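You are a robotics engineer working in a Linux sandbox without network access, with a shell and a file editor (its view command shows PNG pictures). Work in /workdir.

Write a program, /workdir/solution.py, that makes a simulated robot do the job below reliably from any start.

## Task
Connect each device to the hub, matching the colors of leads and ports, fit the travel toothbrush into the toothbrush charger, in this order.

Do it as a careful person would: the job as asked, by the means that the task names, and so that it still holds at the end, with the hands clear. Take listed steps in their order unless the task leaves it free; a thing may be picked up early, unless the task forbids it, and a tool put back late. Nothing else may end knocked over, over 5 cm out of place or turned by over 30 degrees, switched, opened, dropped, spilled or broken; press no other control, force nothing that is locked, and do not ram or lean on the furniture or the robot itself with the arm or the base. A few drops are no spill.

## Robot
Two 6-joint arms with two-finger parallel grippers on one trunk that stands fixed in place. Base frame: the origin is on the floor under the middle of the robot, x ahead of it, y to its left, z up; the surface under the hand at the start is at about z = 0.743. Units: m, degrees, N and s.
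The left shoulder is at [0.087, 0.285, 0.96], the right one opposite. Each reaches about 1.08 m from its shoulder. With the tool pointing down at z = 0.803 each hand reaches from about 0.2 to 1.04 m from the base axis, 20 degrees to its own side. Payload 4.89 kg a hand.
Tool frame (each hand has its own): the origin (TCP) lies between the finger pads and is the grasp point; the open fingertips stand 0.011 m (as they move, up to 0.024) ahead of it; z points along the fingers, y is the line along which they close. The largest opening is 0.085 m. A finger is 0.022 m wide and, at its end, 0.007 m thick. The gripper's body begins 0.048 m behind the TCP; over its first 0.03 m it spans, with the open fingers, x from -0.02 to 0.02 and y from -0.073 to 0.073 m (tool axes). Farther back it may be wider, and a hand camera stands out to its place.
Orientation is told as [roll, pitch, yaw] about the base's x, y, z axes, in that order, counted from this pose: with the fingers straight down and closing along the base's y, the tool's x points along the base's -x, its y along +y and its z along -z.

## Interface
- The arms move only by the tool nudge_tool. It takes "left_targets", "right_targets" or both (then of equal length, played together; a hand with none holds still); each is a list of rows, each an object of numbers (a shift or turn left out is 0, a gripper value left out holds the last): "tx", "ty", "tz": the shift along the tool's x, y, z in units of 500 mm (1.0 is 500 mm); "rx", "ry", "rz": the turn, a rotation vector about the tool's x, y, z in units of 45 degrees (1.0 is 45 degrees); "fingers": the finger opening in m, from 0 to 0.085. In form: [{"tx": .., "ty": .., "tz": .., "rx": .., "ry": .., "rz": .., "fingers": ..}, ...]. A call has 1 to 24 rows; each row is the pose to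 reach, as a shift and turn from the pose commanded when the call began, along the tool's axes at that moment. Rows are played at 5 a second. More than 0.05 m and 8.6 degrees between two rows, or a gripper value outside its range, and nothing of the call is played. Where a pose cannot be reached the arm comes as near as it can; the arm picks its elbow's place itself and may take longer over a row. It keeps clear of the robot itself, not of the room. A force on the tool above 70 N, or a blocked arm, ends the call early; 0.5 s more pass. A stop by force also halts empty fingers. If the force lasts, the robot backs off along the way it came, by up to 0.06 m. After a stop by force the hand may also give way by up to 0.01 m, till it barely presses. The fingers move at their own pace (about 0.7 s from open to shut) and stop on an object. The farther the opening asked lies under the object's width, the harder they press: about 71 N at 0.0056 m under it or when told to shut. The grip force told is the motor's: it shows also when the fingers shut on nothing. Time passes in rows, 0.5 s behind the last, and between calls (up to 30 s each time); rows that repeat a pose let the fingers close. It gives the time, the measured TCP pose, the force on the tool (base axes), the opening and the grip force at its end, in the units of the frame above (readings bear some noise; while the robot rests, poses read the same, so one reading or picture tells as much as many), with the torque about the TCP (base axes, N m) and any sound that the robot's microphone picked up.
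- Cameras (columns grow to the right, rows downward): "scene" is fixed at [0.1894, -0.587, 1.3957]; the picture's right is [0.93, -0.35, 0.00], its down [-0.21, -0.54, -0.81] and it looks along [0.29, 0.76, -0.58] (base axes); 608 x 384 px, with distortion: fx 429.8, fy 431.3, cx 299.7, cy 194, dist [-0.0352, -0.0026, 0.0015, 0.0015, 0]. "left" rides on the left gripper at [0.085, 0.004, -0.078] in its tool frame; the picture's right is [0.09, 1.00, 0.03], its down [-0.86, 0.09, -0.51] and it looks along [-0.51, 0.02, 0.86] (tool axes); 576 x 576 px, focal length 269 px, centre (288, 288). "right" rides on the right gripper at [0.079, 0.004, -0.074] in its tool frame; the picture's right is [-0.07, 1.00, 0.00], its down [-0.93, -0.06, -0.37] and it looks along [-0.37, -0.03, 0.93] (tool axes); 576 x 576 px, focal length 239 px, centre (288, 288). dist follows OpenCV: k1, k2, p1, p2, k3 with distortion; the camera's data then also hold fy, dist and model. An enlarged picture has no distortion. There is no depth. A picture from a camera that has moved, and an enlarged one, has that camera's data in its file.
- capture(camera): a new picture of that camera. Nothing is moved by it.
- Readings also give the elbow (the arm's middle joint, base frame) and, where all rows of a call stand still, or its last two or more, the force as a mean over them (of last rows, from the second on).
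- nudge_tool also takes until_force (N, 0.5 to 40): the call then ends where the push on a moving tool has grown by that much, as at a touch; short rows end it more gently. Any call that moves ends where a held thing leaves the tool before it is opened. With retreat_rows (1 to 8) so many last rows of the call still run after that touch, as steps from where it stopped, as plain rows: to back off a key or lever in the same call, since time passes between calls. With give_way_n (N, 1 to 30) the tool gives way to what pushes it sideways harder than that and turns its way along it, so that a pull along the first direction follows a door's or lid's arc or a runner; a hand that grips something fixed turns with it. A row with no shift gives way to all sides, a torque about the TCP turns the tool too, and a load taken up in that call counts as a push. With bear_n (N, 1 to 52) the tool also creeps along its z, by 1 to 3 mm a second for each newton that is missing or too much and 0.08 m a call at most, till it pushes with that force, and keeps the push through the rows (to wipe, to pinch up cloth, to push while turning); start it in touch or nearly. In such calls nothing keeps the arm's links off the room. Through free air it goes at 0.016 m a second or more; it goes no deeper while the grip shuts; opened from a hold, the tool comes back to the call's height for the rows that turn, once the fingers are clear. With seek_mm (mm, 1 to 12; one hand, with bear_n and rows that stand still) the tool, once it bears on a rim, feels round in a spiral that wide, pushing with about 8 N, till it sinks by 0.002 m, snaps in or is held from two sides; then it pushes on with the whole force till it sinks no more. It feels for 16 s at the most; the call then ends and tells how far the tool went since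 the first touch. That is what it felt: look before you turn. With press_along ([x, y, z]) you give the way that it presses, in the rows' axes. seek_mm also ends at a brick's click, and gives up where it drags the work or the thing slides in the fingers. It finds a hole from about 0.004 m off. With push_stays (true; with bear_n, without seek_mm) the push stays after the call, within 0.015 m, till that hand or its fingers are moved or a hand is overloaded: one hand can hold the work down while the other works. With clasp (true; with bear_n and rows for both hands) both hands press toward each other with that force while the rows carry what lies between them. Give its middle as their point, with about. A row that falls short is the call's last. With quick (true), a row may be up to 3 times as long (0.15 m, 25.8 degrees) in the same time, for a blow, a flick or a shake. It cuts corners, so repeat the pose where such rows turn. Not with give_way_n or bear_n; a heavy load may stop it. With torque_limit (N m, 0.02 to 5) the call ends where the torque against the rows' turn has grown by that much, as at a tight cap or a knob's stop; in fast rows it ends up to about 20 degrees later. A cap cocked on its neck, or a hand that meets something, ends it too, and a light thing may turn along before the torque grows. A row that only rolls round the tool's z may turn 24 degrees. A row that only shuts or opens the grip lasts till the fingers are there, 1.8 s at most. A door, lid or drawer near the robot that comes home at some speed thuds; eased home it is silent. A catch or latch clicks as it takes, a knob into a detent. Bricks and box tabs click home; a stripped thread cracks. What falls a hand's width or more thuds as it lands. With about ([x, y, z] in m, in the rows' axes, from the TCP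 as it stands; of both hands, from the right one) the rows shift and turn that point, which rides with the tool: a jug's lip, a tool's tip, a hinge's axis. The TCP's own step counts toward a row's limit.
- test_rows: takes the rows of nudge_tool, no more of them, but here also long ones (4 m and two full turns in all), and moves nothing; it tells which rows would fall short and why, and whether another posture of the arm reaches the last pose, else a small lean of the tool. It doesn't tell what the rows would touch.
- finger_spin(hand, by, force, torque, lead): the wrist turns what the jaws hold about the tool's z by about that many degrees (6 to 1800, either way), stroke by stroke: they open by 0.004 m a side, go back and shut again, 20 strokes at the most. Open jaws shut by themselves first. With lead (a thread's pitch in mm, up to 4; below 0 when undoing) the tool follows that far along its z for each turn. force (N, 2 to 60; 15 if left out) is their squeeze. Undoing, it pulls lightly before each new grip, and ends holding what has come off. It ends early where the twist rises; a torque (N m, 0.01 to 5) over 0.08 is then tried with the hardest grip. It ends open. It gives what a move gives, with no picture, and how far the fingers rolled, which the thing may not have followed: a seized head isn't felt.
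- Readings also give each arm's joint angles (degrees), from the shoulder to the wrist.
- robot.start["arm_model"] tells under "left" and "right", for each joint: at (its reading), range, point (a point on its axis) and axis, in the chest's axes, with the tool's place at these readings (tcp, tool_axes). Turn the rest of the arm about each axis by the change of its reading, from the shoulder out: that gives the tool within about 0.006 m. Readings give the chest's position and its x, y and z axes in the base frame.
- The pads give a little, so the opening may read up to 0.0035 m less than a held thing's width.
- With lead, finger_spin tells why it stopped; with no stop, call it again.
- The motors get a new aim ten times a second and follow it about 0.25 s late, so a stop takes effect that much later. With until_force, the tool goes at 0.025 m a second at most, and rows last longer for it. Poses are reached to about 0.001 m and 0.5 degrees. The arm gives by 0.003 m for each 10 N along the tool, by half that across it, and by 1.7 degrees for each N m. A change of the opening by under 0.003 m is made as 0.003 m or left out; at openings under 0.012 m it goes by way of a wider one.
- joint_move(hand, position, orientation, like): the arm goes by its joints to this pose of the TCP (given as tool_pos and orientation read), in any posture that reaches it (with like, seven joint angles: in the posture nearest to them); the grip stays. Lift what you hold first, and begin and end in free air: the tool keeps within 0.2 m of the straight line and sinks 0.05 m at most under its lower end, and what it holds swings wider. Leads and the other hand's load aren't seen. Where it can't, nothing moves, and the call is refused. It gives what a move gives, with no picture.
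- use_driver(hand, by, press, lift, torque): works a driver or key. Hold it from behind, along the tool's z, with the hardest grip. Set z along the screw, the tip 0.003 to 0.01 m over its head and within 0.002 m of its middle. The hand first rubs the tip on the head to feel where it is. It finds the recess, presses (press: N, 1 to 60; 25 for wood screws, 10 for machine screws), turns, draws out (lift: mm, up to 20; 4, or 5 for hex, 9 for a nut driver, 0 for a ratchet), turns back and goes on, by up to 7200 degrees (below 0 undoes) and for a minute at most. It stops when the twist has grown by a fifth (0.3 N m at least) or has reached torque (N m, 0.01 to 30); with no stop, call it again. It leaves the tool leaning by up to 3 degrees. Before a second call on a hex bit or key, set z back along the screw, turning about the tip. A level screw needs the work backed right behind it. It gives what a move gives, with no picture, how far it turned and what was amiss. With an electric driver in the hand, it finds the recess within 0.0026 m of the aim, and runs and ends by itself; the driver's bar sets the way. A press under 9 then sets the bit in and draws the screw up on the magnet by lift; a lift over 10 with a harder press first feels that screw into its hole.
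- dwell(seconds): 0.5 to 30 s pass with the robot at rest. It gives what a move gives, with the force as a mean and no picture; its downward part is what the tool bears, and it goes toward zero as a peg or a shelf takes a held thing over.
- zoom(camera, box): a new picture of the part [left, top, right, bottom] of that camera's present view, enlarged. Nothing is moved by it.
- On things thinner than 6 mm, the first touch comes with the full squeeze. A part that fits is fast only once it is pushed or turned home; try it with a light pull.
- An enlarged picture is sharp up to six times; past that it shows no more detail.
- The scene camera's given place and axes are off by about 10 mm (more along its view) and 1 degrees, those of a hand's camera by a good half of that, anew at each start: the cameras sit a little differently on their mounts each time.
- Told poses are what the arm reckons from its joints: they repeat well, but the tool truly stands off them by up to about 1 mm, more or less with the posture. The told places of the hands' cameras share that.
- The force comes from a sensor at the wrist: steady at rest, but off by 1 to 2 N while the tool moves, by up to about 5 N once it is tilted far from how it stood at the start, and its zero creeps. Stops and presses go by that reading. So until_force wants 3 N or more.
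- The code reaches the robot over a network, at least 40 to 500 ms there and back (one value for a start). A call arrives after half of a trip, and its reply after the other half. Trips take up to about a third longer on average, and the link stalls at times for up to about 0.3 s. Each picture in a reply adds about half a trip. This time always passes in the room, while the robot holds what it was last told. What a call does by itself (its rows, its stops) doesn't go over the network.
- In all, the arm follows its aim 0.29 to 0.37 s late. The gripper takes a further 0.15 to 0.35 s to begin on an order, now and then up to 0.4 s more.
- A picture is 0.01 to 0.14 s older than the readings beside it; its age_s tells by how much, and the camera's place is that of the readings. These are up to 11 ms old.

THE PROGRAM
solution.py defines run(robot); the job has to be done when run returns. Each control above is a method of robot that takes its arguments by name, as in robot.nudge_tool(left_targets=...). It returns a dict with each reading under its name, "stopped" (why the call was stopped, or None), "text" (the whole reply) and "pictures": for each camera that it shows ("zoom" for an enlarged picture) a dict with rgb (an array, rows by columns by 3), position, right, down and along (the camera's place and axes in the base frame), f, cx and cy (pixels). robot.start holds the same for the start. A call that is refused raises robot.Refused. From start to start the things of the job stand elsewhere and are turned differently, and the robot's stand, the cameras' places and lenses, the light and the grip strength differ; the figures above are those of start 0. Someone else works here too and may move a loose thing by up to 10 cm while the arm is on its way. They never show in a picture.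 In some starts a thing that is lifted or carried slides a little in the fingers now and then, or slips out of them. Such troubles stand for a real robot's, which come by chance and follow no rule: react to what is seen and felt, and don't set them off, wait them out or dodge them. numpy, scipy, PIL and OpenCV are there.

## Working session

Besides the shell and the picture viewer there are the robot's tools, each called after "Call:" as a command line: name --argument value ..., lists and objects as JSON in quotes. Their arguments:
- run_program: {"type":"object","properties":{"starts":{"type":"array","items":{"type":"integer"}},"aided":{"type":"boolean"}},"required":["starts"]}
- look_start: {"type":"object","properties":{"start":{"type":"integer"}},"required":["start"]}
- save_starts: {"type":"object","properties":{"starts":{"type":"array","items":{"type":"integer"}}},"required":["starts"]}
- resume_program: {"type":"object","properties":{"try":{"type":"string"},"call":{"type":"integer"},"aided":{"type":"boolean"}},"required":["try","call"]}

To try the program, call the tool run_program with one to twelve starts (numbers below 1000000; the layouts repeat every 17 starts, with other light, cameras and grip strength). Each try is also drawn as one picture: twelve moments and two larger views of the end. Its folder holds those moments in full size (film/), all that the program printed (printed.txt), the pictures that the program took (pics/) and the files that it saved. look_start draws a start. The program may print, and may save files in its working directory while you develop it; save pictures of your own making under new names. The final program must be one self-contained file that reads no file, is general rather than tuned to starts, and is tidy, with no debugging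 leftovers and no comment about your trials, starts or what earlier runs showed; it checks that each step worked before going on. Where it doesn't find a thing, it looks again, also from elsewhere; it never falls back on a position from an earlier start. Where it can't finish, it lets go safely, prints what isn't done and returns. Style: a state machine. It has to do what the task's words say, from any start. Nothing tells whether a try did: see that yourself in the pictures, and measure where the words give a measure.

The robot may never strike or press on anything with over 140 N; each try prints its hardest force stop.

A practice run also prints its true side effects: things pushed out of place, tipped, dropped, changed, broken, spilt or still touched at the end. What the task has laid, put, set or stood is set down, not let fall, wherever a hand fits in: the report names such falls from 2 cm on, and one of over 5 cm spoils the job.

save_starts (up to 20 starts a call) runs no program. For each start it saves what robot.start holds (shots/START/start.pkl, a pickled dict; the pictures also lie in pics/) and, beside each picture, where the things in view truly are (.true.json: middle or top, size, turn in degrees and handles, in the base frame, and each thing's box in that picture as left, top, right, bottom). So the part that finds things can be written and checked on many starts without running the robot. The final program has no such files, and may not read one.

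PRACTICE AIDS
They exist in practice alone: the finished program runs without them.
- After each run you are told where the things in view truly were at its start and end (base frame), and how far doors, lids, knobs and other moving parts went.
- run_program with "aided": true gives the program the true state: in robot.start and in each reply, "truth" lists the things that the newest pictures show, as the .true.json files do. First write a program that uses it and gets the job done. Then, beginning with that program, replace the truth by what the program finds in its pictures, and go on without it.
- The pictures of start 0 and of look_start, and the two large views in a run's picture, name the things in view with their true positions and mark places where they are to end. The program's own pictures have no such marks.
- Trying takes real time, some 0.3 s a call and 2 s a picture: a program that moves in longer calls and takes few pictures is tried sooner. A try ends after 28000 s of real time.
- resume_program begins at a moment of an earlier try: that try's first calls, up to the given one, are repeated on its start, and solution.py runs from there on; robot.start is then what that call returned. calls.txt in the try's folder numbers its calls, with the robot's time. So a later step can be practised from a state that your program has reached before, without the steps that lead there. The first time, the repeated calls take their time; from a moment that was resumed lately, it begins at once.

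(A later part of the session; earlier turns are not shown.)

```bash
cd /workdir && cat src/5_find.py src/6_survey.py
```

```text
# ---------------------------------------------------------------------------- finding the row

LEVEL = 1e-4
CALIBRATION_VIEWS = [
    # Bearing and slant of the line of sight; yaw, lean and roll of the hand.
    (-35, 40, -70, 25, 0), (15, 40, -35, 25, 20), (35, 42, 0, 15, 0), (10, 40, 10, 25, 22),
    (0, 40, 0, 42, 0), (0, 30, 0, 5, 0), (-10, 40, -10, 25, -22), (-35, 42, 0, 15, 0),
    (-15, 40, 35, 25, -20), (35, 40, 70, 25, 0),
]


def stripe_patches(y):
    bar = (y - 0.010, y + 0.010)
    return [((-0.0015, 0.0015), bar, 1), ((0.006, 0.012), bar, -1), ((-0.012, -0.006), bar, -0.4),
            ((-0.003, 0.003), (y - 0.028, y - 0.021), -0.4),
            ((-0.003, 0.003), (y + 0.021, y + 0.028), -0.4)]


def match_stripes(view, chart, shape, yaws):
    """The best places for a set of stripes in a chart of one view."""
    layers = [(view.sample(view.mask[colour], chart.points) / len(shape.places), stripe_patches(y))
              for colour, y in shape.places.items()]
    return chart.search(layers, yaws, 0.45, 0.03)


def fit_stripes(body, view):
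    """Stripes fitted to one view alone, from a place that may be off by a few centimetres."""
    chart = Chart(body.pose, (-0.05, 0.05), (-0.12, 0.12), 0.001)
    spread = (0.004, 0.004, 0.004, 2, 2, 3, 0.05)
    fits = [fit(replace(body, pose=match.pose), [view], spread)
            for match in match_stripes(view, chart, body.shape, (-3, 0, 3))[:1]]
    return best_supported(fits + [replace(body, support=0)])


def dark_spots(views):
    """Places on the table that are dark in all views over about the hub's size."""
    chart = Chart(frame(Z * (TABLE_GUESS + 0.03)), (0.35, 1.0), (-0.5, 0.5), 0.005)
    dark = np.min([view.sample(view.grey < 0.55 * np.percentile(view.grey, 70), chart.points)
                   for view in views], 0)
    patches = [((-0.025, 0.025), (-0.06, 0.06), 1), ((-0.12, -0.08), (-0.06, 0.06), -1)]
    return chart.search([(dark, patches)], [0], 0.25, 0.12)


def find_hub(pilot, attempt):
    """The hub, roughly placed: a dark box with a stripe of each colour on its front."""
    ahead, lean = [(0.42, 15), (0.55, 5), (0.36, 25)][attempt % 3]
    for hand in pilot.hands:
        pilot.rise(hand)
    for hand in sorted(pilot.hands, key=lambda hand: -hand.pose[1, 3] * hand.outward):
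        pilot.fly(hand, frame((ahead, 0.33 * hand.outward, TABLE_GUESS + 0.36),
                              -30 * hand.outward, lean))
    for spot in dark_spots([hand.capture() for hand in pilot.hands])[:3]:
        front = at_height(shifted(spot.pose, -0.03 * X), TABLE_GUESS + STRIPE_HEIGHT)
        hand = pilot.by_nearness(place(front))[attempt % 2]
        view = pilot.look(hand, place(front), 0.13, line_of_sight(0, 38))
        chart = Chart(front, (-0.08, 0.08), (-0.15, 0.15), 0.0015)
        shapes = [Stripes(dict(zip(order, HUB_PORT_PITCH * np.array([1, 0, -1]))))
                  for order in itertools.permutations(COLOURS)]
        found = [Body(shape, match.pose, support=match.score) for shape in shapes
                 for match in match_stripes(view, chart, shape, np.arange(-30, 31, 3))]
        if found:
            hub = fit_stripes(best_supported(found), view)
            if hub.support > 0.5:
                return replace(hub, pose=frame(place(hub.pose), angles(hub.pose)[0]))
    raise Setback("the hub is not in sight")


def calibrate(pilot, hand):
    """Find how a camera sits on its hand from views of the hub; returns the hub as it sees it."""
    scene, sightings = pilot.scene, []
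    hub, target = scene.hub, place(scene.hub.pose)
    for bearing_, slant, yaw, lean, roll in CALIBRATION_VIEWS:
        sight = line_of_sight(scene.facing + bearing_, slant)
        pilot.fly(hand, pilot.vantages(hand, target, sight, scene.facing + yaw, lean, roll))
        view = hand.zoom(target, 0.09)
        seen = fit_stripes(hub, view)
        if seen.support > 0.5:
            sightings += sight_edges(seen, [view], 0.0008)[0]
    if len({id(sighting.view) for sighting in sightings}) < len(CALIBRATION_VIEWS) - 3:
        raise Setback(f"the {hand.side} camera saw too little of the hub")
    spread = (0.03, 0.03, 0.03, LEVEL, LEVEL, 3, 0.05) + (0.008,) * 3 + (0.8,) * 3
    change = None
    for softness in (0.01, 0.002, 0.0005):
        change = adjust(hub, sightings, spread, softness, change)
    hand.mount_error = hand.mount_error @ small_motion(change[7:])
    return varied(hub, change)


def measure_device(pilot, hand, guess):
    target, facing = place(guess.pose), pilot.scene.facing
    views = [pilot.look(hand, target, 0.04, line_of_sight(facing + yaw, 40)) for yaw in (-25, 25)]
    return fit(guess, views, (0.003, 0.005, 0.001, LEVEL, LEVEL, 0.3, 0.05))


def find_devices(pilot, attempt):
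    """Add each device that stands in line with the hub, found by its stripe, to the scene."""
    scene = pilot.scene
    sight = line_of_sight(scene.facing + (0, 30, -30)[attempt % 3], 38)
    for distance, hand in itertools.product((0.235, 0.47), pilot.hands[::-1]):
        missing = [colour for colour in COLOURS if colour not in scene.devices]
        if not missing:
            return
        stretch = scene.hub.pose @ frame(Y * distance * hand.outward)
        view = pilot.look(hand, place(stretch), 0.14, sight)
        chart = Chart(stretch, (-0.04, 0.04), (-0.15, 0.15), 0.001)
        for colour in missing:
            shape = Stripes({colour: 0.0})
            for match in match_stripes(view, chart, shape, [0])[:2]:
                if abs(to_local(scene.row, place(match.pose))[0]) < 0.015:
                    device = measure_device(pilot, hand, Body(shape, match.pose))
                    if device.support > 0.55:
                        scene.devices[colour] = device
                        break
    if len(scene.devices) < len(COLOURS):
        raise Setback("a device is not in sight")


def rim_contrast(view, centre, scale):
    """How strongly the edges of a cup's rim show all round a point."""
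    radii = scale * np.arange(CUP_RADII[0] - 0.001, CUP_RADII[1] + 0.002, 0.0005)
    spokes = direction(np.arange(0, 360, 3))[:, None] * radii[:, None]
    grey = ndimage.uniform_filter1d(view.sample(view.grey, centre + spokes), 15, 0, mode="wrap")
    steps = np.abs(grey[:, 2:] - grey[:, :-2]).max(1) / (grey.mean() + 1)
    return np.percentile(steps, 25)


def find_charger(pilot, attempt):
    """The device that carries an open cup."""
    scene, contrast = pilot.scene, {}
    for colour, device in sorted(scene.devices.items(), key=lambda item: -item[1].pose[1, 3]):
        rim = scene.cup(CUP_RIM, device)
        sight = line_of_sight(scene.facing + 120 * attempt, 10)
        view = pilot.look(pilot.by_nearness(rim)[0], rim, 0.05, sight)
        contrast[colour] = rim_contrast(view, rim, device.scale)
    DEBUG('rim', contrast)
    return scene.devices[max(contrast, key=contrast.get)]

# ------------------------------------------------------------------- finding the loose things

CORD_STEP = 0.008
CORD_LENGTHS = (0.33, 0.48)
PLUG_PATCHES = [((-0.011, 0.011), (-0.005, 0.005), 1), ((-0.027, -0.016), (-0.002, 0.002), 0.3),
                ((0.019, 0.026), (-0.006, 0.006), -0.3), ((-0.011, 0.011), (0.014, 0.019), -0.25),
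                ((-0.011, 0.011), (-0.019, -0.014), -0.25)]
SEARCH_STATIONS = [(0.06, -0.33), (-0.14, -0.3), (-0.12, 0), (0.2, 0), (0.2, -0.4),
                   (0.15, 0.35), (-0.12, 0.35)]


def opened(mask, radius):
    return cv2.morphologyEx(mask.astype(np.uint8), cv2.MORPH_OPEN, disc(radius)) > 0


def overhead_views(pilot, attempt):
    """Pictures of the table's middle and both its sides."""
    scene = pilot.scene
    inner = min(pilot.hands, key=lambda hand: abs(to_local(scene.row, place(hand.pose))[1]))
    sight = line_of_sight(scene.facing + (0, 50, -50)[attempt % 3], 30 if attempt else 3)
    views = [pilot.look(inner, to_world(scene.row, (-0.14, 0, 0)), 0.28, sight, SURVEY_HEIGHT)]
    for hand in pilot.hands:
        pilot.park(hand)
    return views + [hand.zoom(to_world(scene.row, (-0.11, 0.33 * hand.outward, 0)), 0.29)
                    for hand in pilot.hands]


def colour_maps(chart, views, screens):
    """For each colour, where it shows on a chart, taken from the steepest unblocked view."""
    steepness = []
    for view in views:
        free = ~view.paint([box.corners() for box in screens], grow=1)
        steepness.append(unit(view.eye - chart.points)[..., 2] * view.sample(free, chart.points))
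    best, seen = np.argmax(steepness, 0), np.max(steepness, 0) > 0.3
    maps = {}
    for colour in COLOURS:
        image = seen * np.choose(best, [view.sample(view.mask[colour], chart.points)
                                        for view in views])
        maps[colour] = image * ~opened(image > 0.5, 0.018 / chart.cell)
    return maps


def views_of(point, views, screens):
    """The views that show a point, the nearest first."""
    showing = [view for view in views if view.frames(view.project(point), 20)
               and not hidden(screens, point, view.eye)]
    return sorted(showing, key=lambda view: length(view.eye - point))


def locate_plugs(scene, colour, chart, image, views):
    """The loose plugs of a lead, told apart by how well the outline of each kind fits."""
    keys = [key for key in scene.loose if key[0] == colour]
    screens = scene.fixtures() + scene.brush_solids()
    spread = (0.004, 0.004, 0.001, 1, 2, 8, 0.005)
    options = []
    for match in chart.search([(image, PLUG_PATCHES)], np.arange(0, 360, 12), 0.55, 0.024)[:4]:
        showing = views_of(place(match.pose), views, screens)[:1]
        options.append({key: best_supported([
            fit(replace(scene.seated_plug(key), pose=match.pose @ frame(yaw=yaw)), showing,
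                spread, (0.004, 0.002), screens) for yaw in (0, 180)]) for key in keys})
        DEBUG('   cand', colour, match.score, to_local(scene.row, place(match.pose))[:2], {k[1]: b.support for k, b in options[-1].items()})
    choices = [{key: option[key] for key, option in zip(keys, picked)
                if option and option[key].support > 0.3}
               for picked in itertools.permutations(options + [None] * len(keys), len(keys))]
    return max(choices, key=lambda choice: sum(plug.support for plug in choice.values()))


def trace_cord(chart, image, first, last):
    """The smooth line through a colour map from the tail of one plug to that of the other."""
    start, end = (plug.point(-X * PLUG_TAIL) * (1, 1, 0) for plug in (first, last))
    turns = np.linspace(-36, 36, 13)
    paths, yaws, scores = start[None, None], angles(first.pose)[:1] + 180, np.zeros(1)
    best, best_score = None, -np.inf
    for step in range(1, int(CORD_LENGTHS[1] / CORD_STEP)):
        parents = np.repeat(np.arange(len(paths)), len(turns))
        yaws = (yaws[:, None] + turns).ravel()
        tips = paths[parents, -1] + CORD_STEP * direction(yaws)
        fresh = length(paths[parents] - tips[:, None]).min(1) > 0.6 * CORD_STEP
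        scores = (scores[:, None] - (turns / 50) ** 2).ravel() + fresh * chart.read(image, tips)
        order = np.argsort(-scores)
        states = np.c_[tips[:, :2] / 0.003, wrap(yaws) / 12].round()[order]
        keep = order[np.sort(np.unique(states, axis=0, return_index=True)[1])[:500]]
        paths = np.hstack([paths[parents[keep]], tips[keep, None]])
        yaws, scores = yaws[keep], scores[keep]
        finish = (scores - 0.4 * step - length(paths[:, -1] - end) / 0.004
                  - np.abs(wrap(yaws - angles(last.pose)[0])) / 20)
        if step * CORD_STEP > CORD_LENGTHS[0] and finish.max() > best_score:
            best, best_score = paths[finish.argmax()], finish.max()
    return np.vstack([best[:-1], end])


def still_shows(body, colour, views, screens):
    """False if a view that should show a coloured body shows nothing of it there."""
    points = body.point(lattice(*[np.linspace(-0.005, 0.005, 5)] * 3))
    shares = [view.sample(view.mask[colour], points).mean()
              for view in views_of(place(body.pose), views, screens)]
    return not shares or max(shares) > 0.25


def survey_leads(scene, views):
    """Bring the places of the plugs and the runs of the cords up to date."""
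    scene.seated = {key for key in scene.seated
                    if still_shows(scene.seated_plug(key), key[0], views, scene.obstacles())}
    scene.plugs = {key: scene.seated_plug(key) for key in scene.seated}
    chart = Chart(scene.row @ frame(Z * PLUG_HEIGHT / 2), (-0.42, 0.18), (-0.62, 0.62), 0.0015)
    screens = scene.fixtures() + scene.brush_solids() + scene.plug_solids(scene.seated)
    scene.cords = {}
    for colour, image in colour_maps(chart, views, screens).items():
        if any(key[0] == colour for key in scene.loose):
            scene.plugs.update(locate_plugs(scene, colour, chart, image, views))
        if all((colour, kind) in scene.plugs for kind in KINDS):
            nearness = 1 / (1 + (ndimage.distance_transform_edt(image < 0.4) / 2) ** 2)
            ends = [scene.plugs[colour, kind] for kind in KINDS]
            scene.cords[colour] = trace_cord(chart, nearness, *ends)


def band_guesses(scene, view):
    """Poses of the toothbrush, standing or lying, that would explain a blob of its colour."""
    scale, screens = scene.charger.scale, scene.fixtures()
    size = view.pixel_size(view.on_level(np.array(view.grey.shape) / 2, scene.table))
    blobs = opened(view.mask[BRUSH_COLOUR], 0.004 / size).astype(np.uint8)
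    guesses = []
    for pixel in cv2.connectedComponentsWithStats(blobs)[3][1:8]:
        standing = frame(view.on_level(pixel, scene.table + BAND_HEIGHT * scale))
        standing = shifted(standing, BRUSH_RADIUS * direction(bearing(place(standing) - view.eye)))
        top = view.on_level(pixel, scene.table + 1.6 * BRUSH_RADIUS * scale)
        lying = frame(top - 0.6 * Z * BRUSH_RADIUS * scale, np.arange(0, 180, 20), -90)
        guesses += [fit_brush(Body(BandShape(), pose, scale), [view], screens)
                    for pose in (standing, *lying)]
    return sorted(guesses, key=lambda body: -body.support)


def upright(brush):
    return brush.pose[2, 2] > 0.9


def fit_brush(guess, views, screens):
    if upright(guess):
        spread = (0.006, 0.006, 0.0005, 0.3, 0.3, LEVEL, 0.005)
    else:
        spread = (0.002, 0.006, 0.006, 12, 3, LEVEL, 0.005)
    return fit(guess, views, spread, (0.008, 0.004, 0.002, 0.001), screens)


def sights_around(scene, target, slant, screens):
    """Up to three lines of sight to a target, unblocked and well apart."""
    yaws = []
    for yaw in scene.facing + np.array([-105, 0, 105, -65, 65, -38, 38, 180, -145, 145]):
        around = target + lattice(*[(-0.008, 0.008)] * 2, 0.004)
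        blocked = hidden(screens, around, target - 0.3 * line_of_sight(yaw, slant)).any()
        if not blocked and all(abs(wrap(yaw - other)) > 35 for other in yaws):
            yaws.append(yaw)
    return [line_of_sight(yaw, slant) for yaw in sorted(yaws[:3])]


def measure_brush(pilot, hand, guess):
    scene, target = pilot.scene, place(guess.pose)
    views = [pilot.look(hand, target, 0.05, sight)
             for sight in sights_around(scene, target, 35, scene.fixtures())]
    return fit_brush(guess, views, scene.fixtures())


def find_brush(pilot, attempt):
    """The toothbrush, sought first where it was last seen and then all over the table."""
    scene = pilot.scene
    stations = [to_world(scene.row, (*spot, BAND_HEIGHT)) for spot in SEARCH_STATIONS]
    if scene.brush:
        stations.insert(0, place(scene.brush.pose))
    sight = line_of_sight(scene.facing + (0, 50, -50)[attempt % 3], 25)
    for station in stations:
        view = pilot.look(pilot.by_nearness(station)[0], station, 0.2, sight, SURVEY_HEIGHT)
        for guess in band_guesses(scene, view)[:3]:
            DEBUG('   brush guess', guess)
            if guess.support > 0.45:
                brush = measure_brush(pilot, pilot.by_nearness(place(guess.pose))[0], guess)
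                DEBUG('   brush', brush)
                if brush.support > 0.55:
                    return brush
    raise Setback("the toothbrush is not in sight")


def inspect_plug(pilot, hand, key):
    """A loose plug as measured from close by, and the points taken up by leads around it."""
    scene = pilot.scene
    guess = scene.plugs[key]
    screens = scene.obstacles() + scene.plug_solids(scene.seated)
    views = [pilot.look(hand, place(guess.pose), 0.06, sight)
             for sight in sights_around(scene, place(guess.pose), 27, screens)]
    level = frame(place(guess.pose), angles(guess.pose)[0])
    lyings = [level, level @ frame(0.002 * Z, roll=90 if key[1] == FLAT else 45)]
    spread = (0.004, 0.004, 0.003, 12, 8, 8, 0.005)
    plug = best_supported([fit(replace(guess, pose=pose), views, spread, screens=screens)
                           for pose in lyings])
    DEBUG('inspect', key, plug, DEBUG.true(key, plug))
    if plug.support < 0.45:
        raise Setback(f"the {name_of(key)} is not where it was seen")
    return plug, clutter_around(plug, views, scene.table)


def clutter_around(plug, views, table):
    """Points near a plug that the views agree to be part of a cord or of another plug."""
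    level = frame((*place(plug.pose)[:2], table), angles(plug.pose)[0])
    local = lattice(np.arange(-0.06, 0.045, 0.001), np.arange(-0.036, 0.036, 0.001),
                    np.arange(0.0015, 0.04, 0.0012)).reshape(-1, 3)
    past_tail = -local[:, 0] - PLUG_TAIL * plug.scale
    own_cord = ((past_tail > -0.003) & (np.abs(local[:, 1]) < 0.003 + 0.35 * past_tail)
                & (local[:, 2] < plug.point(-X * PLUG_TAIL)[2] - table + 0.004))
    points = to_world(level, local[~own_cord])
    on_plug, votes = 0, []
    for view in views:
        size = view.pixel_size(place(plug.pose))
        pixels = view.project(points)
        outline = view.paint([plug.point(solid) for solid in plug.shape.solids], 0.001 / size)
        on_plug = on_plug + lookup(outline, pixels)
        votes.append([lookup(cv2.erode(mask.astype(np.uint8), disc(0.0007 / size)), pixels) > 0.5
                      for mask in view.mask.values()])
    votes, most = np.array(votes), min(2, len(views))
    return points[votes.any(1).all(0) & (votes.sum(0).max(0) >= most) & (on_plug < most - 0.5)]


def measure_seated_plug(scene, key, views):
    """A plug in its port, which may stand out of it by some millimetres."""
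    home = scene.seated_plug(key)
    return best_supported([
        fit(replace(home, pose=home.pose @ frame(-X * out)), views,
            (0.003, 0.002, 0.0003, 1, 2, 3, 0.005), (0.003, 0.0015, 0.001))
        for out in (0, 0.005)])
```

```bash
cd /workdir && cat src/7_plan.py src/8_handle.py
```

```text
# ------------------------------------------------------------------------ planning the order

CORD_LINKS = 20
CORD_STIFFNESS = 0.12
PLUG_DRAG = 4.0
CARRY_HEIGHT = 0.052
CARRY_DEPTH = -0.075
STANDOFF = 0.015


def carry_route(scene, start, goal, height=CARRY_HEIGHT):
    """Poses that lift a plug, draw it away from the row, carry it along and set it at a goal."""
    route = [start]
    for end in (start, goal):
        depth, side, _ = to_local(scene.row, place(end))
        raised = frame((*place(end)[:2], scene.table + height), angles(end)[0])
        clear = shifted(raised, scene.row[:3, 0] * min(CARRY_DEPTH - depth, 0))
        route += [raised, clear] if end is start else [clear, raised]
    return route + [goal]


def lead_chain(scene, colour):
    """A lead as a chain of points in the complex plane, from its flat plug to its round one."""
    first, last = (place(scene.plugs[colour, kind].pose) for kind in KINDS)
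    points = np.vstack([first, resample(scene.cords[colour], CORD_LINKS - 1), last])
    return points[:, 0] + 1j * points[:, 1]


def drag_chain(chain, route, anchored):
    """Where a springy chain comes to lie on the table once its first link has followed a route."""
    links = np.abs(np.diff(chain))
    headings = np.unwrap(np.angle(np.diff(chain)))
    bending = np.diff(np.eye(len(links)), axis=0)
    bending = CORD_STIFFNESS * bending.T @ bending
    friction = np.clip((np.arange(len(links)) - 2) / 3, 0.02, 1)
    friction[-2:] = 1e3 if anchored else PLUG_DRAG
    corners = np.array([(*place(pose)[:2], np.radians(angles(pose)[0])) for pose in route])
    metric = np.array([1, 1, 0.05])
    steps = 2 + int(length(np.diff(corners * metric, axis=0)).sum() / 0.008)
    first_heading = headings[0] - corners[0, 2]
    for x, y, yaw in resample(corners * metric, steps) / metric:
        headings[0] = first_heading + yaw
        for _ in range(6):
            spans = links * np.exp(1j * headings)
            slips = x + 1j * y + np.cumsum(spans) - chain[1:]
            slope = np.tri(len(links)) * 1j * spans
            weighted = slope.conj().T * friction / (np.abs(slips) + 2e-4)
            gradient = (weighted @ slips).real + bending @ headings
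            curvature = (weighted @ slope).real + bending
            headings[1:] -= np.clip(np.linalg.solve(curvature[1:, 1:], gradient[1:]), -0.3, 0.3)
        chain = x + 1j * y + np.r_[0, np.cumsum(links * np.exp(1j * headings))]
    return chain


class Planner:
    """Orders the loose plugs so that few of them end up under a cord before their turn."""

    def __init__(self, scene):
        self.scene = scene
        self.chain_after = functools.cache(self.chain_after)
        self.best_order = functools.cache(self.best_order)

    def plug_pose(self, chain, kind):
        middle, tail = chain[:2] if kind == FLAT else chain[:-3:-1]
        return frame((middle.real, middle.imag, self.scene.table), np.angle(middle - tail, deg=True))

    def chain_after(self, colour, kinds):
        """The foreseen run of a lead after these of its plugs went in, in this order."""
        if not kinds:
            return lead_chain(self.scene, colour)
        key, chain = (colour, kinds[-1]), self.chain_after(colour, kinds[:-1])
        route = carry_route(self.scene, self.plug_pose(chain, key[1]),
                            self.scene.seated_plug(key).pose)
        way = 1 if key[1] == FLAT else -1
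        anchored = len(kinds) > 1 or partner_of(key) in self.scene.seated
        return drag_chain(chain[::way], route, anchored)[::way]

    def risk(self, key, history):
        """How awkward a plug will be to pick up, given what has gone in on each lead."""
        pose = self.plug_pose(self.chain_after(key[0], history[key[0]]), key[1])
        depth = to_local(self.scene.row, place(pose))[0]
        risk = 0.6 * expit((abs(wrap(angles(pose)[0] - self.scene.facing)) - 115) / 15)
        if history[key[0]]:
            risk += expit((depth + 0.03) / 0.012) + 3 * expit((TABLE_FRONT + 0.03 - depth) / 0.012)
        for colour, kinds in history.items():
            chain = self.chain_after(colour, kinds)
            if colour == key[0]:
                chain = chain[4:] if key[1] == FLAT else chain[:-4]
            line = resample(np.c_[chain.real, chain.imag], 80)
            gap = length(line - place(pose)[:2]).min()
            if kinds or history[key[0]]:
                risk += expit((0.025 - gap) / 0.012)
            else:
                risk += 0.4 * expit((0.024 - gap) / 0.004)
        return risk

    def best_order(self, done):
        """The least summed risk of the plugs that are still to do, and their order."""
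        history = dict(zip(self.scene.cords, done))
        options = []
        for key in self.scene.loose:
            if key[0] in history and key[1] not in history[key[0]]:
                later = {**history, key[0]: history[key[0]] + key[1:]}
                risk, order = self.best_order(tuple(later.values()))
                options.append((risk + self.risk(key, history), [key] + order))
        return min(options, default=(0.0, []))

    def ranking(self):
        """The plugs that could go next, each with the risk of beginning with it."""
        history = {colour: () for colour in self.scene.cords}
        ranks = {key: 5.0 for key in self.scene.loose if key in self.scene.plugs}
        for key in ranks:
            if key[0] in history:
                later = {**history, key[0]: key[1:]}
                ranks[key] = self.risk(key, history) + self.best_order(tuple(later.values()))[0]
        return ranks


def brush_margin(scene, points):
    """How far a toothbrush at these points would stand outside the room that the leads need."""
    points = np.reshape(points, (-1, 3))[:, :2]
    margins = [np.ones(len(points))]
    for key in scene.loose:
        ends = np.array([place(plug.pose) for plug in (scene.seated_plug(key), scene.plugs.get(key))
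                         if plug])
        margins.append(cKDTree(ends[:, :2]).query(points)[0] - 0.1)
        swept = np.vstack([ends, scene.cords.get(key[0], ends)])[:, :2]
        hull = cv2.convexHull(swept.astype(np.float32))
        margins.append([-cv2.pointPolygonTest(hull, tuple(point), True) - 0.04 for point in points])
    return np.min(margins, 0)

# --------------------------------------------------------------------------------- handling

TUG_LIMIT = 5.0
PUSH_FORCES = (30.0, 40.0)
HARDEST_PUSH = 52.0
# Ways to take a plug, each with what speaks against it: the hand's lean, the fingertips' place
# along the plug, their height over its underside, their play at each side, and a half turn.
PLUG_GRIPS = [
    {25: 0, 15: 1, 35: 1.5, 5: 2, 45: 4, -15: 5},
    {0: 0, -0.003: 0.5, 0.002: 1, -0.006: 2.5, 0.008: 3, -0.014: 4, 0.015: 5, -0.027: 6},
    {0.0015: 0, 0.0032: 1, 0.005: 2.5},
    {0.006: 0, 0.003: 1},
    {0: 0, 180: 2},
]
DETOUR_COST = 8


@dataclass
class Grip:
    """How a hand takes a body; a direct grip also serves to put the body where it belongs."""
    hand: Hand
    body: Body
    relation: np.ndarray
    width: float
    opening: float
    direct: bool
    cost: float

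    @property
    def holds(self):
        return self.width - 0.004 < self.hand.opening < self.width + 0.002

    @property
    def held(self):
        return replace(self.body, pose=self.hand.pose @ inverse(self.relation))


def finger_contacts(pose, opening, clutter):
    """How much clutter the fingers would meet as they come down and close."""
    x, y, z = np.abs(to_local(pose, clutter) + Z * 0.1).T
    above_tips = z - 0.1 + finger_reach(0)
    thickness = np.where(above_tips < 0.006, 0.007, 0.014)
    depth = np.min([PAD_HALF_WIDTH - x, opening / 2 + thickness - y, above_tips], 0)
    return np.clip((depth + 0.0015) / 0.003, 0, 1).sum()


def plug_grips(pilot, hand, key, plug, clutter):
    """The grips on a loose plug that are in reach and clear of the fixtures."""
    table = np.array([[*(value for value, _ in choice), sum(cost for _, cost in choice)]
                      for choice in itertools.product(*(ways.items() for ways in PLUG_GRIPS))])
    lean, along, lift, play, turn, cost = table.T
    yaw, tilt, roll = angles(plug.pose)
    on_edge = key[1] == FLAT and abs(roll) > 45
    width, height = np.roll([PLUG_WIDTH[key[1]], PLUG_HEIGHT], on_edge) * plug.scale
    lying = frame(place(plug.pose), yaw, tilt)
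    underside = max(lying[2, 3] - height / 2, pilot.scene.table)
    tips = to_world(lying, along[:, None] * X)
    tips[:, 2] = underside + lift + PAD_HALF_WIDTH * np.abs(np.sin(np.radians(lean)))
    poses = frame(tips, yaw + turn, lean) @ frame(Z * finger_reach(0))
    relations = inverse(lying) @ poses
    at_port = pilot.scene.seated_plug(key).pose @ relations
    direct = (pilot.clearance(hand, at_port, width) > 0.001) & (along > -0.01) & (not on_edge)
    grips = []
    for side_play in PLUG_GRIPS[3]:
        opening = width + 2 * side_play
        clear = (play == side_play) & (pilot.clearance(hand, poses, opening) > 0.0015)
        for i in np.flatnonzero(clear):
            total = (cost[i] + DETOUR_COST * (not direct[i])
                     + 1.5 * np.sqrt(finger_contacts(poses[i], opening, clutter)))
            grips.append(Grip(hand, replace(plug, pose=lying @ frame(roll=90 * on_edge)),
                              frame(roll=-90 * on_edge) @ relations[i],
                              width if along[i] > -PLUG_TAIL else 0.0075, opening, direct[i], total))
    return grips


def brush_poses(scene, foot, yaws):
    """Upright poses of the toothbrush on a point, turned by these angles against the row."""
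    return frame(foot + Z * BAND_HEIGHT * scene.brush.scale, scene.facing + yaws)


def cup_poses(pilot, hand, relation):
    """Poses of the toothbrush in its cup that a hand can bring it to, the best first."""
    scene, yaws = pilot.scene, np.arange(-75, 76, 15)
    poses = brush_poses(scene, scene.cup(CUP_FLOOR), yaws)
    gaps = np.min([pilot.clearance(hand, shifted(poses, Z * lift) @ relation, 0.06, scene.room())
                   for lift in (0, 0.05)], 0)
    return [poses[i] for i in np.argsort(np.abs(yaws) - 3e3 * np.minimum(gaps, 0.025))
            if gaps[i] > 0.004]


def brush_grips(pilot, hand):
    """The grips on the toothbrush's band, slanting toward its foot, that are in reach and clear."""
    scene = pilot.scene
    brush, grips = scene.brush, []
    width = 2 * BRUSH_RADIUS * brush.scale
    boxes = scene.room() + scene.plug_solids(scene.plugs)
    if upright(brush):
        turns = np.arange(-135, 136, 15)
        poses = frame(place(brush.pose), scene.facing + turns)
    else:
        turns, poses = [0], frame(place(brush.pose), [bearing(brush.pose[:3, 2])], -90)
    for lean, play in itertools.product((52, 42, 62), (0.014, 0.005)):
        relation = frame(lean=lean) @ frame(Z * 0.011)
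        direct = bool(cup_poses(pilot, hand, relation))
        gaps = pilot.clearance(hand, poses @ relation, width + 2 * play, boxes)
        for turn, pose, gap in zip(turns, poses, gaps):
            if gap > 0.002:
                cost = (abs(turn) / 60 + abs(lean - 52) / 10 + (play < 0.01)
                        + 300 * max(0.015 - gap, 0) + DETOUR_COST * (not direct))
                grips.append(Grip(hand, replace(brush, pose=pose), relation, width,
                                  width + 2 * play, direct, cost))
    return grips


def take(pilot, grips, approach):
    """Take a body by the best grip that can be reached, if it is still there on arrival."""
    for grip in sorted(grips, key=lambda grip: grip.cost)[:40]:
        hand, pose = grip.hand, grip.body.pose @ grip.relation
        route, gap = pilot.way_up(hand, pose, grip.opening, approach)
        if gap > 0.001:
            break
    else:
        raise Setback("there is no room for a grip")
    DEBUG('grip', hand.side, grip.relation, 'open', grip.opening, 'direct', grip.direct, 'cost', grip.cost, 'gap', gap)
    pilot.fly(hand, route[-1], grip.opening)
    hand.go(route[-2:0:-1], 2 * SLOW)
    view = hand.zoom(place(grip.body.pose), 0.04)
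    seen = fit(grip.body, [view], (0.002, 0.002, 0.001, 5, 2, 2, 0.005), screens=hand.pads())
    DEBUG('hover', inverse(grip.body.pose) @ seen.pose, seen.support)
    if seen.support < 0.3 or length(place(seen.pose) - place(grip.body.pose)) > 0.004:
        raise Setback("the thing has been moved")
    if not hand.move([pose], 2 * CREEP, until_force=TUG_LIMIT):
        if length(place(hand.pose) - place(pose)) > 0.003:
            raise Setback("the fingers met something on their way down")
    hand.grip(0.0)
    DEBUG('closed', hand.opening, 'for', grip.width, 'force', hand.force, inverse(pose) @ hand.pose)
    if not grip.holds:
        hand.grip(grip.opening)
        raise Setback("the fingers did not close on the thing alone")
    centred = (inverse(pose) @ hand.pose)[:3, 3] * (1, 0, 1)
    return replace(grip, relation=grip.relation @ frame(centred))


def carry(grip, poses, step=SLOW):
    """Move a held body through poses; stops where it snags or slips away."""
    grip.hand.go([pose @ grip.relation for pose in poses], step, until_force=TUG_LIMIT)
    if not grip.holds:
        raise Setback("the thing slipped out of the fingers")


def carry_plug(pilot, grip, goal, height):
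    """Carry a plug to a pose by the clearest of some routes, farther from the row or higher."""
    scene, hand = pilot.scene, grip.hand
    routes = []
    for rise, back in itertools.product((0, 0.05, 0.19), (0, 0.04)):
        route = carry_route(scene, grip.held.pose, goal, min(height + rise, 0.25))
        drawn = [shifted(pose, -back * scene.row[:3, 0]) for pose in route[1:-1]]
        routes.append([pose @ grip.relation for pose in (route[0], *drawn, goal)])
    route, gap = pilot.clearest(hand, routes, hand.opening)
    DEBUG('carry route', [i for i, r in enumerate(routes) if r is route], 'gap', gap)
    if gap < 0:
        raise Setback("there is no clear way for the plug")
    carry(grip, [pose @ inverse(grip.relation) for pose in route[1:]])


def regauge(grip, spread):
    """The grip as the hand's camera now sees it, for the body may have slid in the fingers."""
    hand, expected = grip.hand, grip.held
    seen = fit(expected, [hand.zoom(place(expected.pose), 0.04)], spread,
               (0.008, 0.005, 0.003, 0.0015, 0.001), hand.pads())
    DEBUG('regauge', inverse(expected.pose) @ seen.pose, seen.support)
    if seen.support < 0.3:
        raise Setback("the thing has shifted too far in the fingers")
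    return replace(grip, relation=inverse(seen.pose) @ hand.pose)


def push_home(grip, home, way):
    """Push a held body along a way into its seat; True once it has snapped in or is that deep."""
    hand, goal = grip.hand, home @ grip.relation

    def arrived():
        DEBUG('   pushed', to_local(home, place(grip.held.pose)) * 1e3, hand.force)
        return hand.heard("snap", "click") or (place(goal) - place(hand.pose)) @ way < 0.001

    def press(**options):
        along = way @ hand.pose[:3, :3] * TOOL_AXES
        hand.play([np.eye(4)] * 8, press_along=along.tolist(), **options)

    hand.move([shifted(goal, 0.014 * way)], 0.0013, until_force=PUSH_FORCES[0])
    if arrived():
        return True
    if (place(goal) - place(hand.pose)) @ way > 0.007:
        press(bear_n=PUSH_FORCES[1], seek_mm=6)
        if arrived():
            return True
    press(bear_n=HARDEST_PUSH)
    return arrived()


def let_go(pilot, grip, retreat):
    hand = grip.hand
    hand.grip(grip.opening)
    hand.go(pilot.way_up(hand, hand.pose, grip.opening, retreat)[0][1:], 2 * SLOW)


def free_plug_spot(pilot, grip, key):
    """A pose on a bare part of the table from which a plug can be taken to its port."""
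    scene = pilot.scene
    spots = lattice(np.arange(-0.22, -0.07, 0.02), np.arange(-0.44, 0.45, 0.02), PLUG_HEIGHT / 2)
    poses = scene.row @ frame(spots.reshape(-1, 3))
    usual = frame(lean=25) @ frame(Z * finger_reach(0))
    onward = [pilot.clearance(hand, at_port_and_spots @ usual, 0.03) > 0.001 for hand in pilot.hands
              for at_port_and_spots in [np.vstack([scene.seated_plug(key).pose[None], poses])]]
    usable = np.any([reach[0] & reach[1:] for reach in onward], 0)
    usable &= pilot.clearance(grip.hand, poses @ grip.relation, grip.opening) > 0.01
    taken = [line for colour, line in scene.cords.items() if colour != key[0]]
    taken += [place(plug.pose) for plug in scene.plugs.values()]
    room = cKDTree(np.vstack(taken)[:, :2]).query(place(poses)[:, :2])[0]
    partner = scene.plugs.get(partner_of(key), grip.body)
    cost = (length(place(poses) - place(grip.body.pose)) + 8 * np.maximum(0.045 - room, 0)
            + 5 * np.maximum(length(place(poses) - place(partner.pose)) - 0.3, 0))
    if not usable.any():
        raise Setback("there is no free spot for the plug")
    return poses[np.where(usable, cost, np.inf).argmin()]


def set_down(grip, pose):
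    """Lower a held body until it rests, a little below a pose at the most."""
    grip.hand.move([shifted(pose, -0.004 * Z) @ grip.relation], CREEP / 2, until_force=3.5)


def carry_brush(pilot, grip, goal):
    """Carry the toothbrush upright to just over a pose, as low as its way allows."""
    scene, hand, start = pilot.scene, grip.hand, grip.held.pose
    ends = to_local(grip.relation, np.outer([0.014, BRUSH_LENGTH], Z) - Z * BAND_HEIGHT)
    load = balls(*ends * grip.body.scale, 12, 0.019)
    over = shifted(goal, Z * 0.035)
    routes = []
    for lift in (0.05, 0.095, 0.23):
        height = scene.table + BAND_HEIGHT * grip.body.scale + lift
        raised = at_height(start, height)
        righted = frame(place(raised), angles(hand.pose)[0] if upright(grip.body) else angles(goal)[0])
        route = (start, raised, righted, at_height(over, max(height, over[2, 3])), over)
        routes.append([pose @ grip.relation for pose in route])
    route, gap = pilot.clearest(hand, routes, hand.opening, scene.room(), load)
    DEBUG('brush route', [i for i, r in enumerate(routes) if r is route], 'gap', gap)
    if gap < -0.004:
        raise Setback("there is no clear way for the toothbrush")
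    carry(grip, [pose @ inverse(grip.relation) for pose in route[1:]])
    return regauge(grip, (0.001, 0.0003, 0.005, 0.3, 2, LEVEL, 0.003))


def free_brush_spot(pilot, grip):
    """An upright pose out of the leads' way from which the toothbrush can go to its cup."""
    scene = pilot.scene
    spots = lattice(np.arange(-0.2, 0.26, 0.03), np.arange(-0.51, 0.52, 0.03), 0).reshape(-1, 3)
    feet = to_world(scene.row, spots)
    cords = cKDTree(np.vstack([*scene.cords.values(), place(scene.row)])[:, :2])
    feet = feet[(brush_margin(scene, feet) > 0.04) & (gap_to(scene.fixtures(), feet) > 0.08)
                & (cords.query(feet[:, :2])[0] > 0.04)]
    poses = np.concatenate([brush_poses(scene, feet, yaw) for yaw in (0, -40, 40)])
    reach = {hand: pilot.clearance(hand, poses @ grip.relation, 0.06, scene.room()) > 0.02
             for hand in pilot.hands}
    onward = [reach[hand] for hand in pilot.hands if cup_poses(pilot, hand, grip.relation)]
    usable = reach[grip.hand] & np.any(onward, 0)
    if not usable.any():
        raise Setback("there is no free spot for the toothbrush")
    return poses[np.where(usable, length(place(poses) - place(grip.body.pose)), np.inf).argmin()]
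```

```bash
cd /workdir && cat src/9_job.py; cat dev_head.py dev_tail.py build.py ed.py
```

```text
# ---------------------------------------------------------------------------- state machine

MOST_TRIES = 7
MOST_STEPS = 160
SEATED_GAP = 0.0015


class State(Enum):
    FIND_HUB = auto()
    CALIBRATE = auto()
    FIND_DEVICES = auto()
    FIND_BRUSH = auto()
    SURVEY = auto()
    CHOOSE = auto()
    PICK_PLUG = auto()
    INSERT_PLUG = auto()
    LAY_PLUG = auto()
    CHECK_PORTS = auto()
    RESEAT_PLUG = auto()
    PICK_BRUSH = auto()
    PARK_BRUSH = auto()
    SEAT_BRUSH = auto()
    RECOVER = auto()
    FINISH = auto()
    DONE = auto()


class Job:
    """Each state is a method of the same name that does a step, checks it and names the next."""

    def __init__(self, robot):
        self.robot = robot
        self.scene = Scene()
        self.pilot = Pilot(robot, self.scene)
        self.setbacks = Counter()
        self.picks = Counter()
        self.failed_state = None
        self.key = None
        self.grip = None
        self.ports_checked = False

    def run(self):
        state = State.FIND_HUB
        for step in itertools.count():
            if state is State.DONE:
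                return
            if step == MOST_STEPS:
                state = State.FINISH
            DEBUG('==', state.name, self.key if 'PLUG' in state.name else '')
            try:
                state = getattr(self, state.name.lower())()
            except (Setback, self.robot.Refused) as setback:
                print(f"{state.name}: {setback}")
                DEBUG('!! SETBACK', state.name, setback)
                if state is State.FINISH:
                    return
                self.setbacks[state] += 1
                self.failed_state = state
                state = State.RECOVER if self.setbacks[state] < MOST_TRIES else State.FINISH

    def find_hub(self):
        self.scene.hub = None
        tries = self.setbacks[State.FIND_HUB] + self.setbacks[State.CALIBRATE]
        self.scene.hub = find_hub(self.pilot, tries)
        return State.CALIBRATE

    def calibrate(self):
        first, second = self.pilot.hands
        self.scene.hub = calibrate(self.pilot, first)
        second.bias += place(self.scene.hub.pose) - place(calibrate(self.pilot, second).pose)
        DEBUG('hub', self.scene.hub, 'bias', second.bias * 1e3)
        if length(second.bias) > 0.006:
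            raise Setback("the two hands disagree about the hub")
        return State.FIND_DEVICES

    def find_devices(self):
        find_devices(self.pilot, self.setbacks[State.FIND_DEVICES])
        self.scene.charger = find_charger(self.pilot, self.setbacks[State.FIND_DEVICES])
        return State.FIND_BRUSH

    def find_brush(self):
        self.scene.brush = find_brush(self.pilot, self.setbacks[State.FIND_BRUSH])
        DEBUG('brush', DEBUG.true('travel toothbrush', self.scene.brush))
        return State.SURVEY

    def survey(self):
        scene = self.scene
        views = overhead_views(self.pilot, self.setbacks[State.CHOOSE])
        if not still_shows(scene.brush, BRUSH_COLOUR, views, scene.fixtures()):
            return State.FIND_BRUSH
        survey_leads(scene, views)
        DEBUG.survey(scene, views)
        return State.CHOOSE

    def choose(self):
        scene = self.scene
        if not scene.loose:
            return State.CHECK_PORTS
        if brush_margin(scene, place(scene.brush.pose))[0] < 0 and self.picks["brush"] < 3:
            return State.PICK_BRUSH
        ranks = {key: risk + 0.4 * self.picks[key] for key, risk in Planner(scene).ranking().items()
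                 if self.picks[key] < MOST_TRIES}
        DEBUG('ranks', ranks)
        if not ranks:
            raise Setback("no loose plug can be found and taken")
        self.key = min(ranks, key=ranks.get)
        return State.PICK_PLUG

    def pick_plug(self):
        scene, key = self.scene, self.key
        self.picks[key] += 1
        hands = self.pilot.by_nearness(place(scene.plugs[key].pose),
                                       place(scene.seated_plug(key).pose))
        plug, clutter = inspect_plug(self.pilot, hands[0], key)
        DEBUG.watch(plug=plug, clutter=clutter)
        grips = [replace(grip, cost=grip.cost + 2 * rank) for rank, hand in enumerate(hands)
                 for grip in plug_grips(self.pilot, hand, key, plug, clutter)]
        self.grip = take(self.pilot, grips, 0.03)
        return State.INSERT_PLUG if self.grip.direct else State.LAY_PLUG

    def insert_plug(self):
        scene, key = self.scene, self.key
        home = scene.seated_plug(key).pose
        before = home @ frame(-X * STANDOFF)
        carry_plug(self.pilot, self.grip, before, CARRY_HEIGHT)
        self.grip = regauge(self.grip, (0.001, 0.0002, 0.001, 0.3, 1.5, 0.3, 0.003))
        carry(self.grip, [before], CREEP)
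        if not push_home(self.grip, home, home[:3, 0]):
            raise Setback(f"the {name_of(key)} did not go home")
        hand = self.grip.hand
        self.release(0.03)
        gap = self.port_gap(key, hand)
        if gap is not None:
            scene.seated.add(key)
        return State.SURVEY

    def port_gap(self, key, hand):
        """How far a plug stands out of its port; None if it is not in it."""
        home = self.scene.seated_plug(key).pose
        view = self.pilot.look(hand, place(home), 0.05, line_of_sight(self.scene.facing, 12))
        plug = measure_seated_plug(self.scene, key, [view])
        DEBUG('port', key, inverse(home) @ plug.pose, plug.support, 'home', DEBUG.true(key, self.scene.seated_plug(key)))
        self.scene.plugs[key] = plug
        return -to_local(home, place(plug.pose))[0] if plug.support > 0.35 else None

    def lay_plug(self):
        spot = free_plug_spot(self.pilot, self.grip, self.key)
        carry_plug(self.pilot, self.grip, shifted(spot, 0.01 * Z), CARRY_HEIGHT)
        set_down(self.grip, spot)
        self.release(0.03)
        return State.SURVEY

    def check_ports(self):
        scene = self.scene
        for key in sorted(PLUGS, key=lambda key: -scene.seated_plug(key).pose[1, 3]):
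            gap = self.port_gap(key, self.pilot.by_nearness(place(scene.plugs[key].pose))[0])
            if gap is None:
                scene.seated.discard(key)
                raise Setback(f"the {name_of(key)} is not in its port")
        self.ports_checked = True
        return State.FINISH if self.brush_is_home() else State.PICK_BRUSH

    def pick_brush(self):
        scene = self.scene
        self.picks["brush"] += 1
        hands = self.pilot.by_nearness(place(scene.brush.pose))
        grips = [replace(grip, cost=grip.cost + 2 * rank) for rank, hand in enumerate(hands)
                 for grip in brush_grips(self.pilot, hand)]
        self.grip = take(self.pilot, grips, 0.07)
        return State.SEAT_BRUSH if self.grip.direct and not scene.loose else State.PARK_BRUSH

    def park_brush(self):
        spot = free_brush_spot(self.pilot, self.grip)
        self.grip = carry_brush(self.pilot, self.grip, spot)
        carry(self.grip, [shifted(spot, 0.008 * Z)])
        set_down(self.grip, spot)
        self.scene.brush = replace(self.scene.brush, pose=spot)
        self.release(0.07)
        return State.FIND_BRUSH

    def seat_brush(self):
        home = cup_poses(self.pilot, self.grip.hand, self.grip.relation)[0]
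        self.grip = carry_brush(self.pilot, self.grip, home)
        carry(self.grip, [shifted(home, Z * (CUP_RIM - CUP_FLOOR + 0.005))], CREEP)
        set_down(self.grip, home)
        DEBUG('   lowered', to_local(home, place(self.grip.held.pose)) * 1e3, self.grip.hand.force)
        if not push_home(self.grip, home, -Z):
            raise Setback("the toothbrush did not go into its charger")
        self.scene.brush = replace(self.scene.brush, pose=home)
        self.release(0.07)
        return State.FIND_BRUSH

    def brush_is_home(self):
        brush = self.scene.brush
        if brush is None:
            return False
        miss = brush.point(-Z * BAND_HEIGHT) - self.scene.cup(CUP_FLOOR)
        DEBUG('brush miss', miss * 1e3)
        return length(miss[:2]) < 0.008 and abs(miss[2]) < 0.003

    def release(self, retreat):
        grip, self.grip = self.grip, None
        let_go(self.pilot, grip, retreat)

    def recover(self):
        if self.grip and self.grip.holds:
            if self.failed_state is State.INSERT_PLUG:
                self.grip.hand.move([self.grip.held.pose @ frame(-X * STANDOFF) @ self.grip.relation], CREEP)
                return State.LAY_PLUG
            if self.failed_state is State.SEAT_BRUSH:
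                return State.PARK_BRUSH
        if self.grip:
            self.release(0.03)
        if self.failed_state in (State.FIND_HUB, State.CALIBRATE):
            return State.FIND_HUB
        return State.FIND_BRUSH if self.scene.charger else State.FIND_DEVICES

    def finish(self):
        for key in self.scene.loose:
            print(f"Not done: the {name_of(key)} is not in its port.")
        if not self.brush_is_home():
            print("Not done: the toothbrush is not in its charger.")
        for hand in self.pilot.hands:
            self.pilot.rise(hand)
        return State.DONE


def run(robot):
    Job(robot).run()
import json as _json, time as _time, traceback as _tb
import numpy as _np
class _Debug:
    things = {}
    truth = {}
    n = 0
    t = 0
    def fmt(s, x):
        if hasattr(x, 'support'):
            return f"<{s.fmt(x.pose)} sc {x.scale:.3f} sup {x.support:.2f}>"
        if isinstance(x, _np.ndarray) and x.shape == (4, 4):
            return f"{_np.round(x[:3,3]*1e3,1).tolist()} ylr {_np.round(angles(x),1).tolist()}"
        if isinstance(x, _np.ndarray): return str(_np.round(x.astype(float), 2 if _np.abs(x).max(initial=0) > 1.5 else 4).tolist())
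        if isinstance(x, dict): return '{' + ', '.join(f"{s.fmt(k)}: {s.fmt(v)}" for k, v in x.items()) + '}'
        if isinstance(x, (list, tuple)): return '(' + ' '.join(s.fmt(v) for v in x) + ')'
        if isinstance(x, (float, _np.floating)): return f"{x:.4g}"
        return str(x)
    out = None
    def __call__(s, *a): print(f"[{s.n} {s.t:.0f}s]", *[s.fmt(x) for x in a], flush=True, file=s.out)
    fits = []
    keep = False
    def fit(s, body, views, screens):
        if s.keep: s.fits.append((s.n, body, views, screens))
    def survey(s, scene, views):
        s('survey', {k[0][0] + k[1][0]: (round(p.support, 2), s.true(k, p)[4:].replace(' tilt 90', '')) for k, p in scene.plugs.items() if k not in scene.seated}, 'missing', [k for k in PLUGS if k not in scene.plugs], {c[0]: round(float(length(_np.diff(l, axis=0)).sum()), 2) for c, l in scene.cords.items()})
    def watch(s, **k): s.things.update(k)
    def true(s, name, body):
        t = s.truth.get(name if isinstance(name, str) else ' '.join(name) + ' plug')
        if not t: return ''
        c = body.point((0, 0, BRUSH_LENGTH / 2 - BAND_HEIGHT)) if isinstance(name, str) else body.pose[:3, 3]
        return f"ERR {_np.round((c - t['centre'])*1e3,1).tolist()} {wrap(angles(body.pose)[0]-t['yaw']-90):.0f} tilt {t['tilt']}"
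DEBUG = _Debug()

class _Recorder:
    def __init__(s, robot):
        s._r = robot; s.start = robot.start; s.Refused = robot.Refused
        s._f = None if type(robot).__name__ == 'Fake' else open('rec.txt', 'w')
        if s._f: DEBUG.out = open('log.txt', 'w')
        s._put('start', {}, robot.start)
    def _put(s, name, kw, rep):
        DEBUG.t = rep.get('time_s', DEBUG.t)
        for t in rep.get('truth') or []: DEBUG.truth[t['name']] = t
        if s._f:
            r = dict(rep); r['pictures'] = {k: dict(p, rgb=int(p['rgb'].sum())) for k, p in (rep.get('pictures') or {}).items()}
            r['text'] = '\n'.join(l for l in r.get('text', '').splitlines() if not l.startswith(('left', 'right', 'chest', 'time_s')))
            kw = {k: len(v) if k.endswith('targets') else v for k, v in kw.items()}
            print(_json.dumps((name, kw, r), default=lambda a: a.tolist(), separators=(',', ':')), file=s._f, flush=True)
        for line in rep.get('text', '').splitlines():
            if name != 'start' and not line.startswith(('left_', 'right_', 'chest', 'time_s', 'left joints', 'right joints')) and name not in ('zoom', 'capture'): DEBUG('   >>', line[:170])
    def __getattr__(s, name):
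        def call(**kw):
            DEBUG.n += 1
            rep = getattr(s._r, name)(**kw); s._put(name, kw, rep); return rep
        return call
_run = run
def run(robot):
    t0 = _time.process_time()
    try: _run(_Recorder(robot))
    except Exception: print(_tb.format_exc())
    DEBUG('cpu', _time.process_time() - t0)
import sys,glob,re
dev=len(sys.argv)>1
text='\n'.join(open(f).read().rstrip('\n')+'\n\n' for f in sorted(glob.glob('src/*.py'))).rstrip('\n')+'\n'
devtext=open('dev_head.py').read()+text+open('dev_tail.py').read()
open('devsol.py','w').write(devtext)
clean=''.join(l for l in text.splitlines(True) if not l.lstrip().startswith('DEBUG'))
if not (dev and sys.argv[1]=='only'): open('solution.py','w').write(devtext if dev else clean)
print(len(clean.splitlines()),'lines')
def sub(f,a,b):
    f=f if '/' in f or f.endswith('.py') else __import__('glob').glob(f'src/{f}_*.py')[0]
    s=open(f).read(); assert s.count(a)==1,(f,s.count(a),a); open(f,'w').write(s.replace(a,b))
def between(f,a,z,b):
    f=f if '/' in f or f.endswith('.py') else __import__('glob').glob(f'src/{f}_*.py')[0]
    s=open(f).read(); assert s.count(a)==1,(f,s.count(a),a); i=s.index(a); j=s.index(z,i+len(a)) if z else len(s); open(f,'w').write(s[:i]+b+s[j:])
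```

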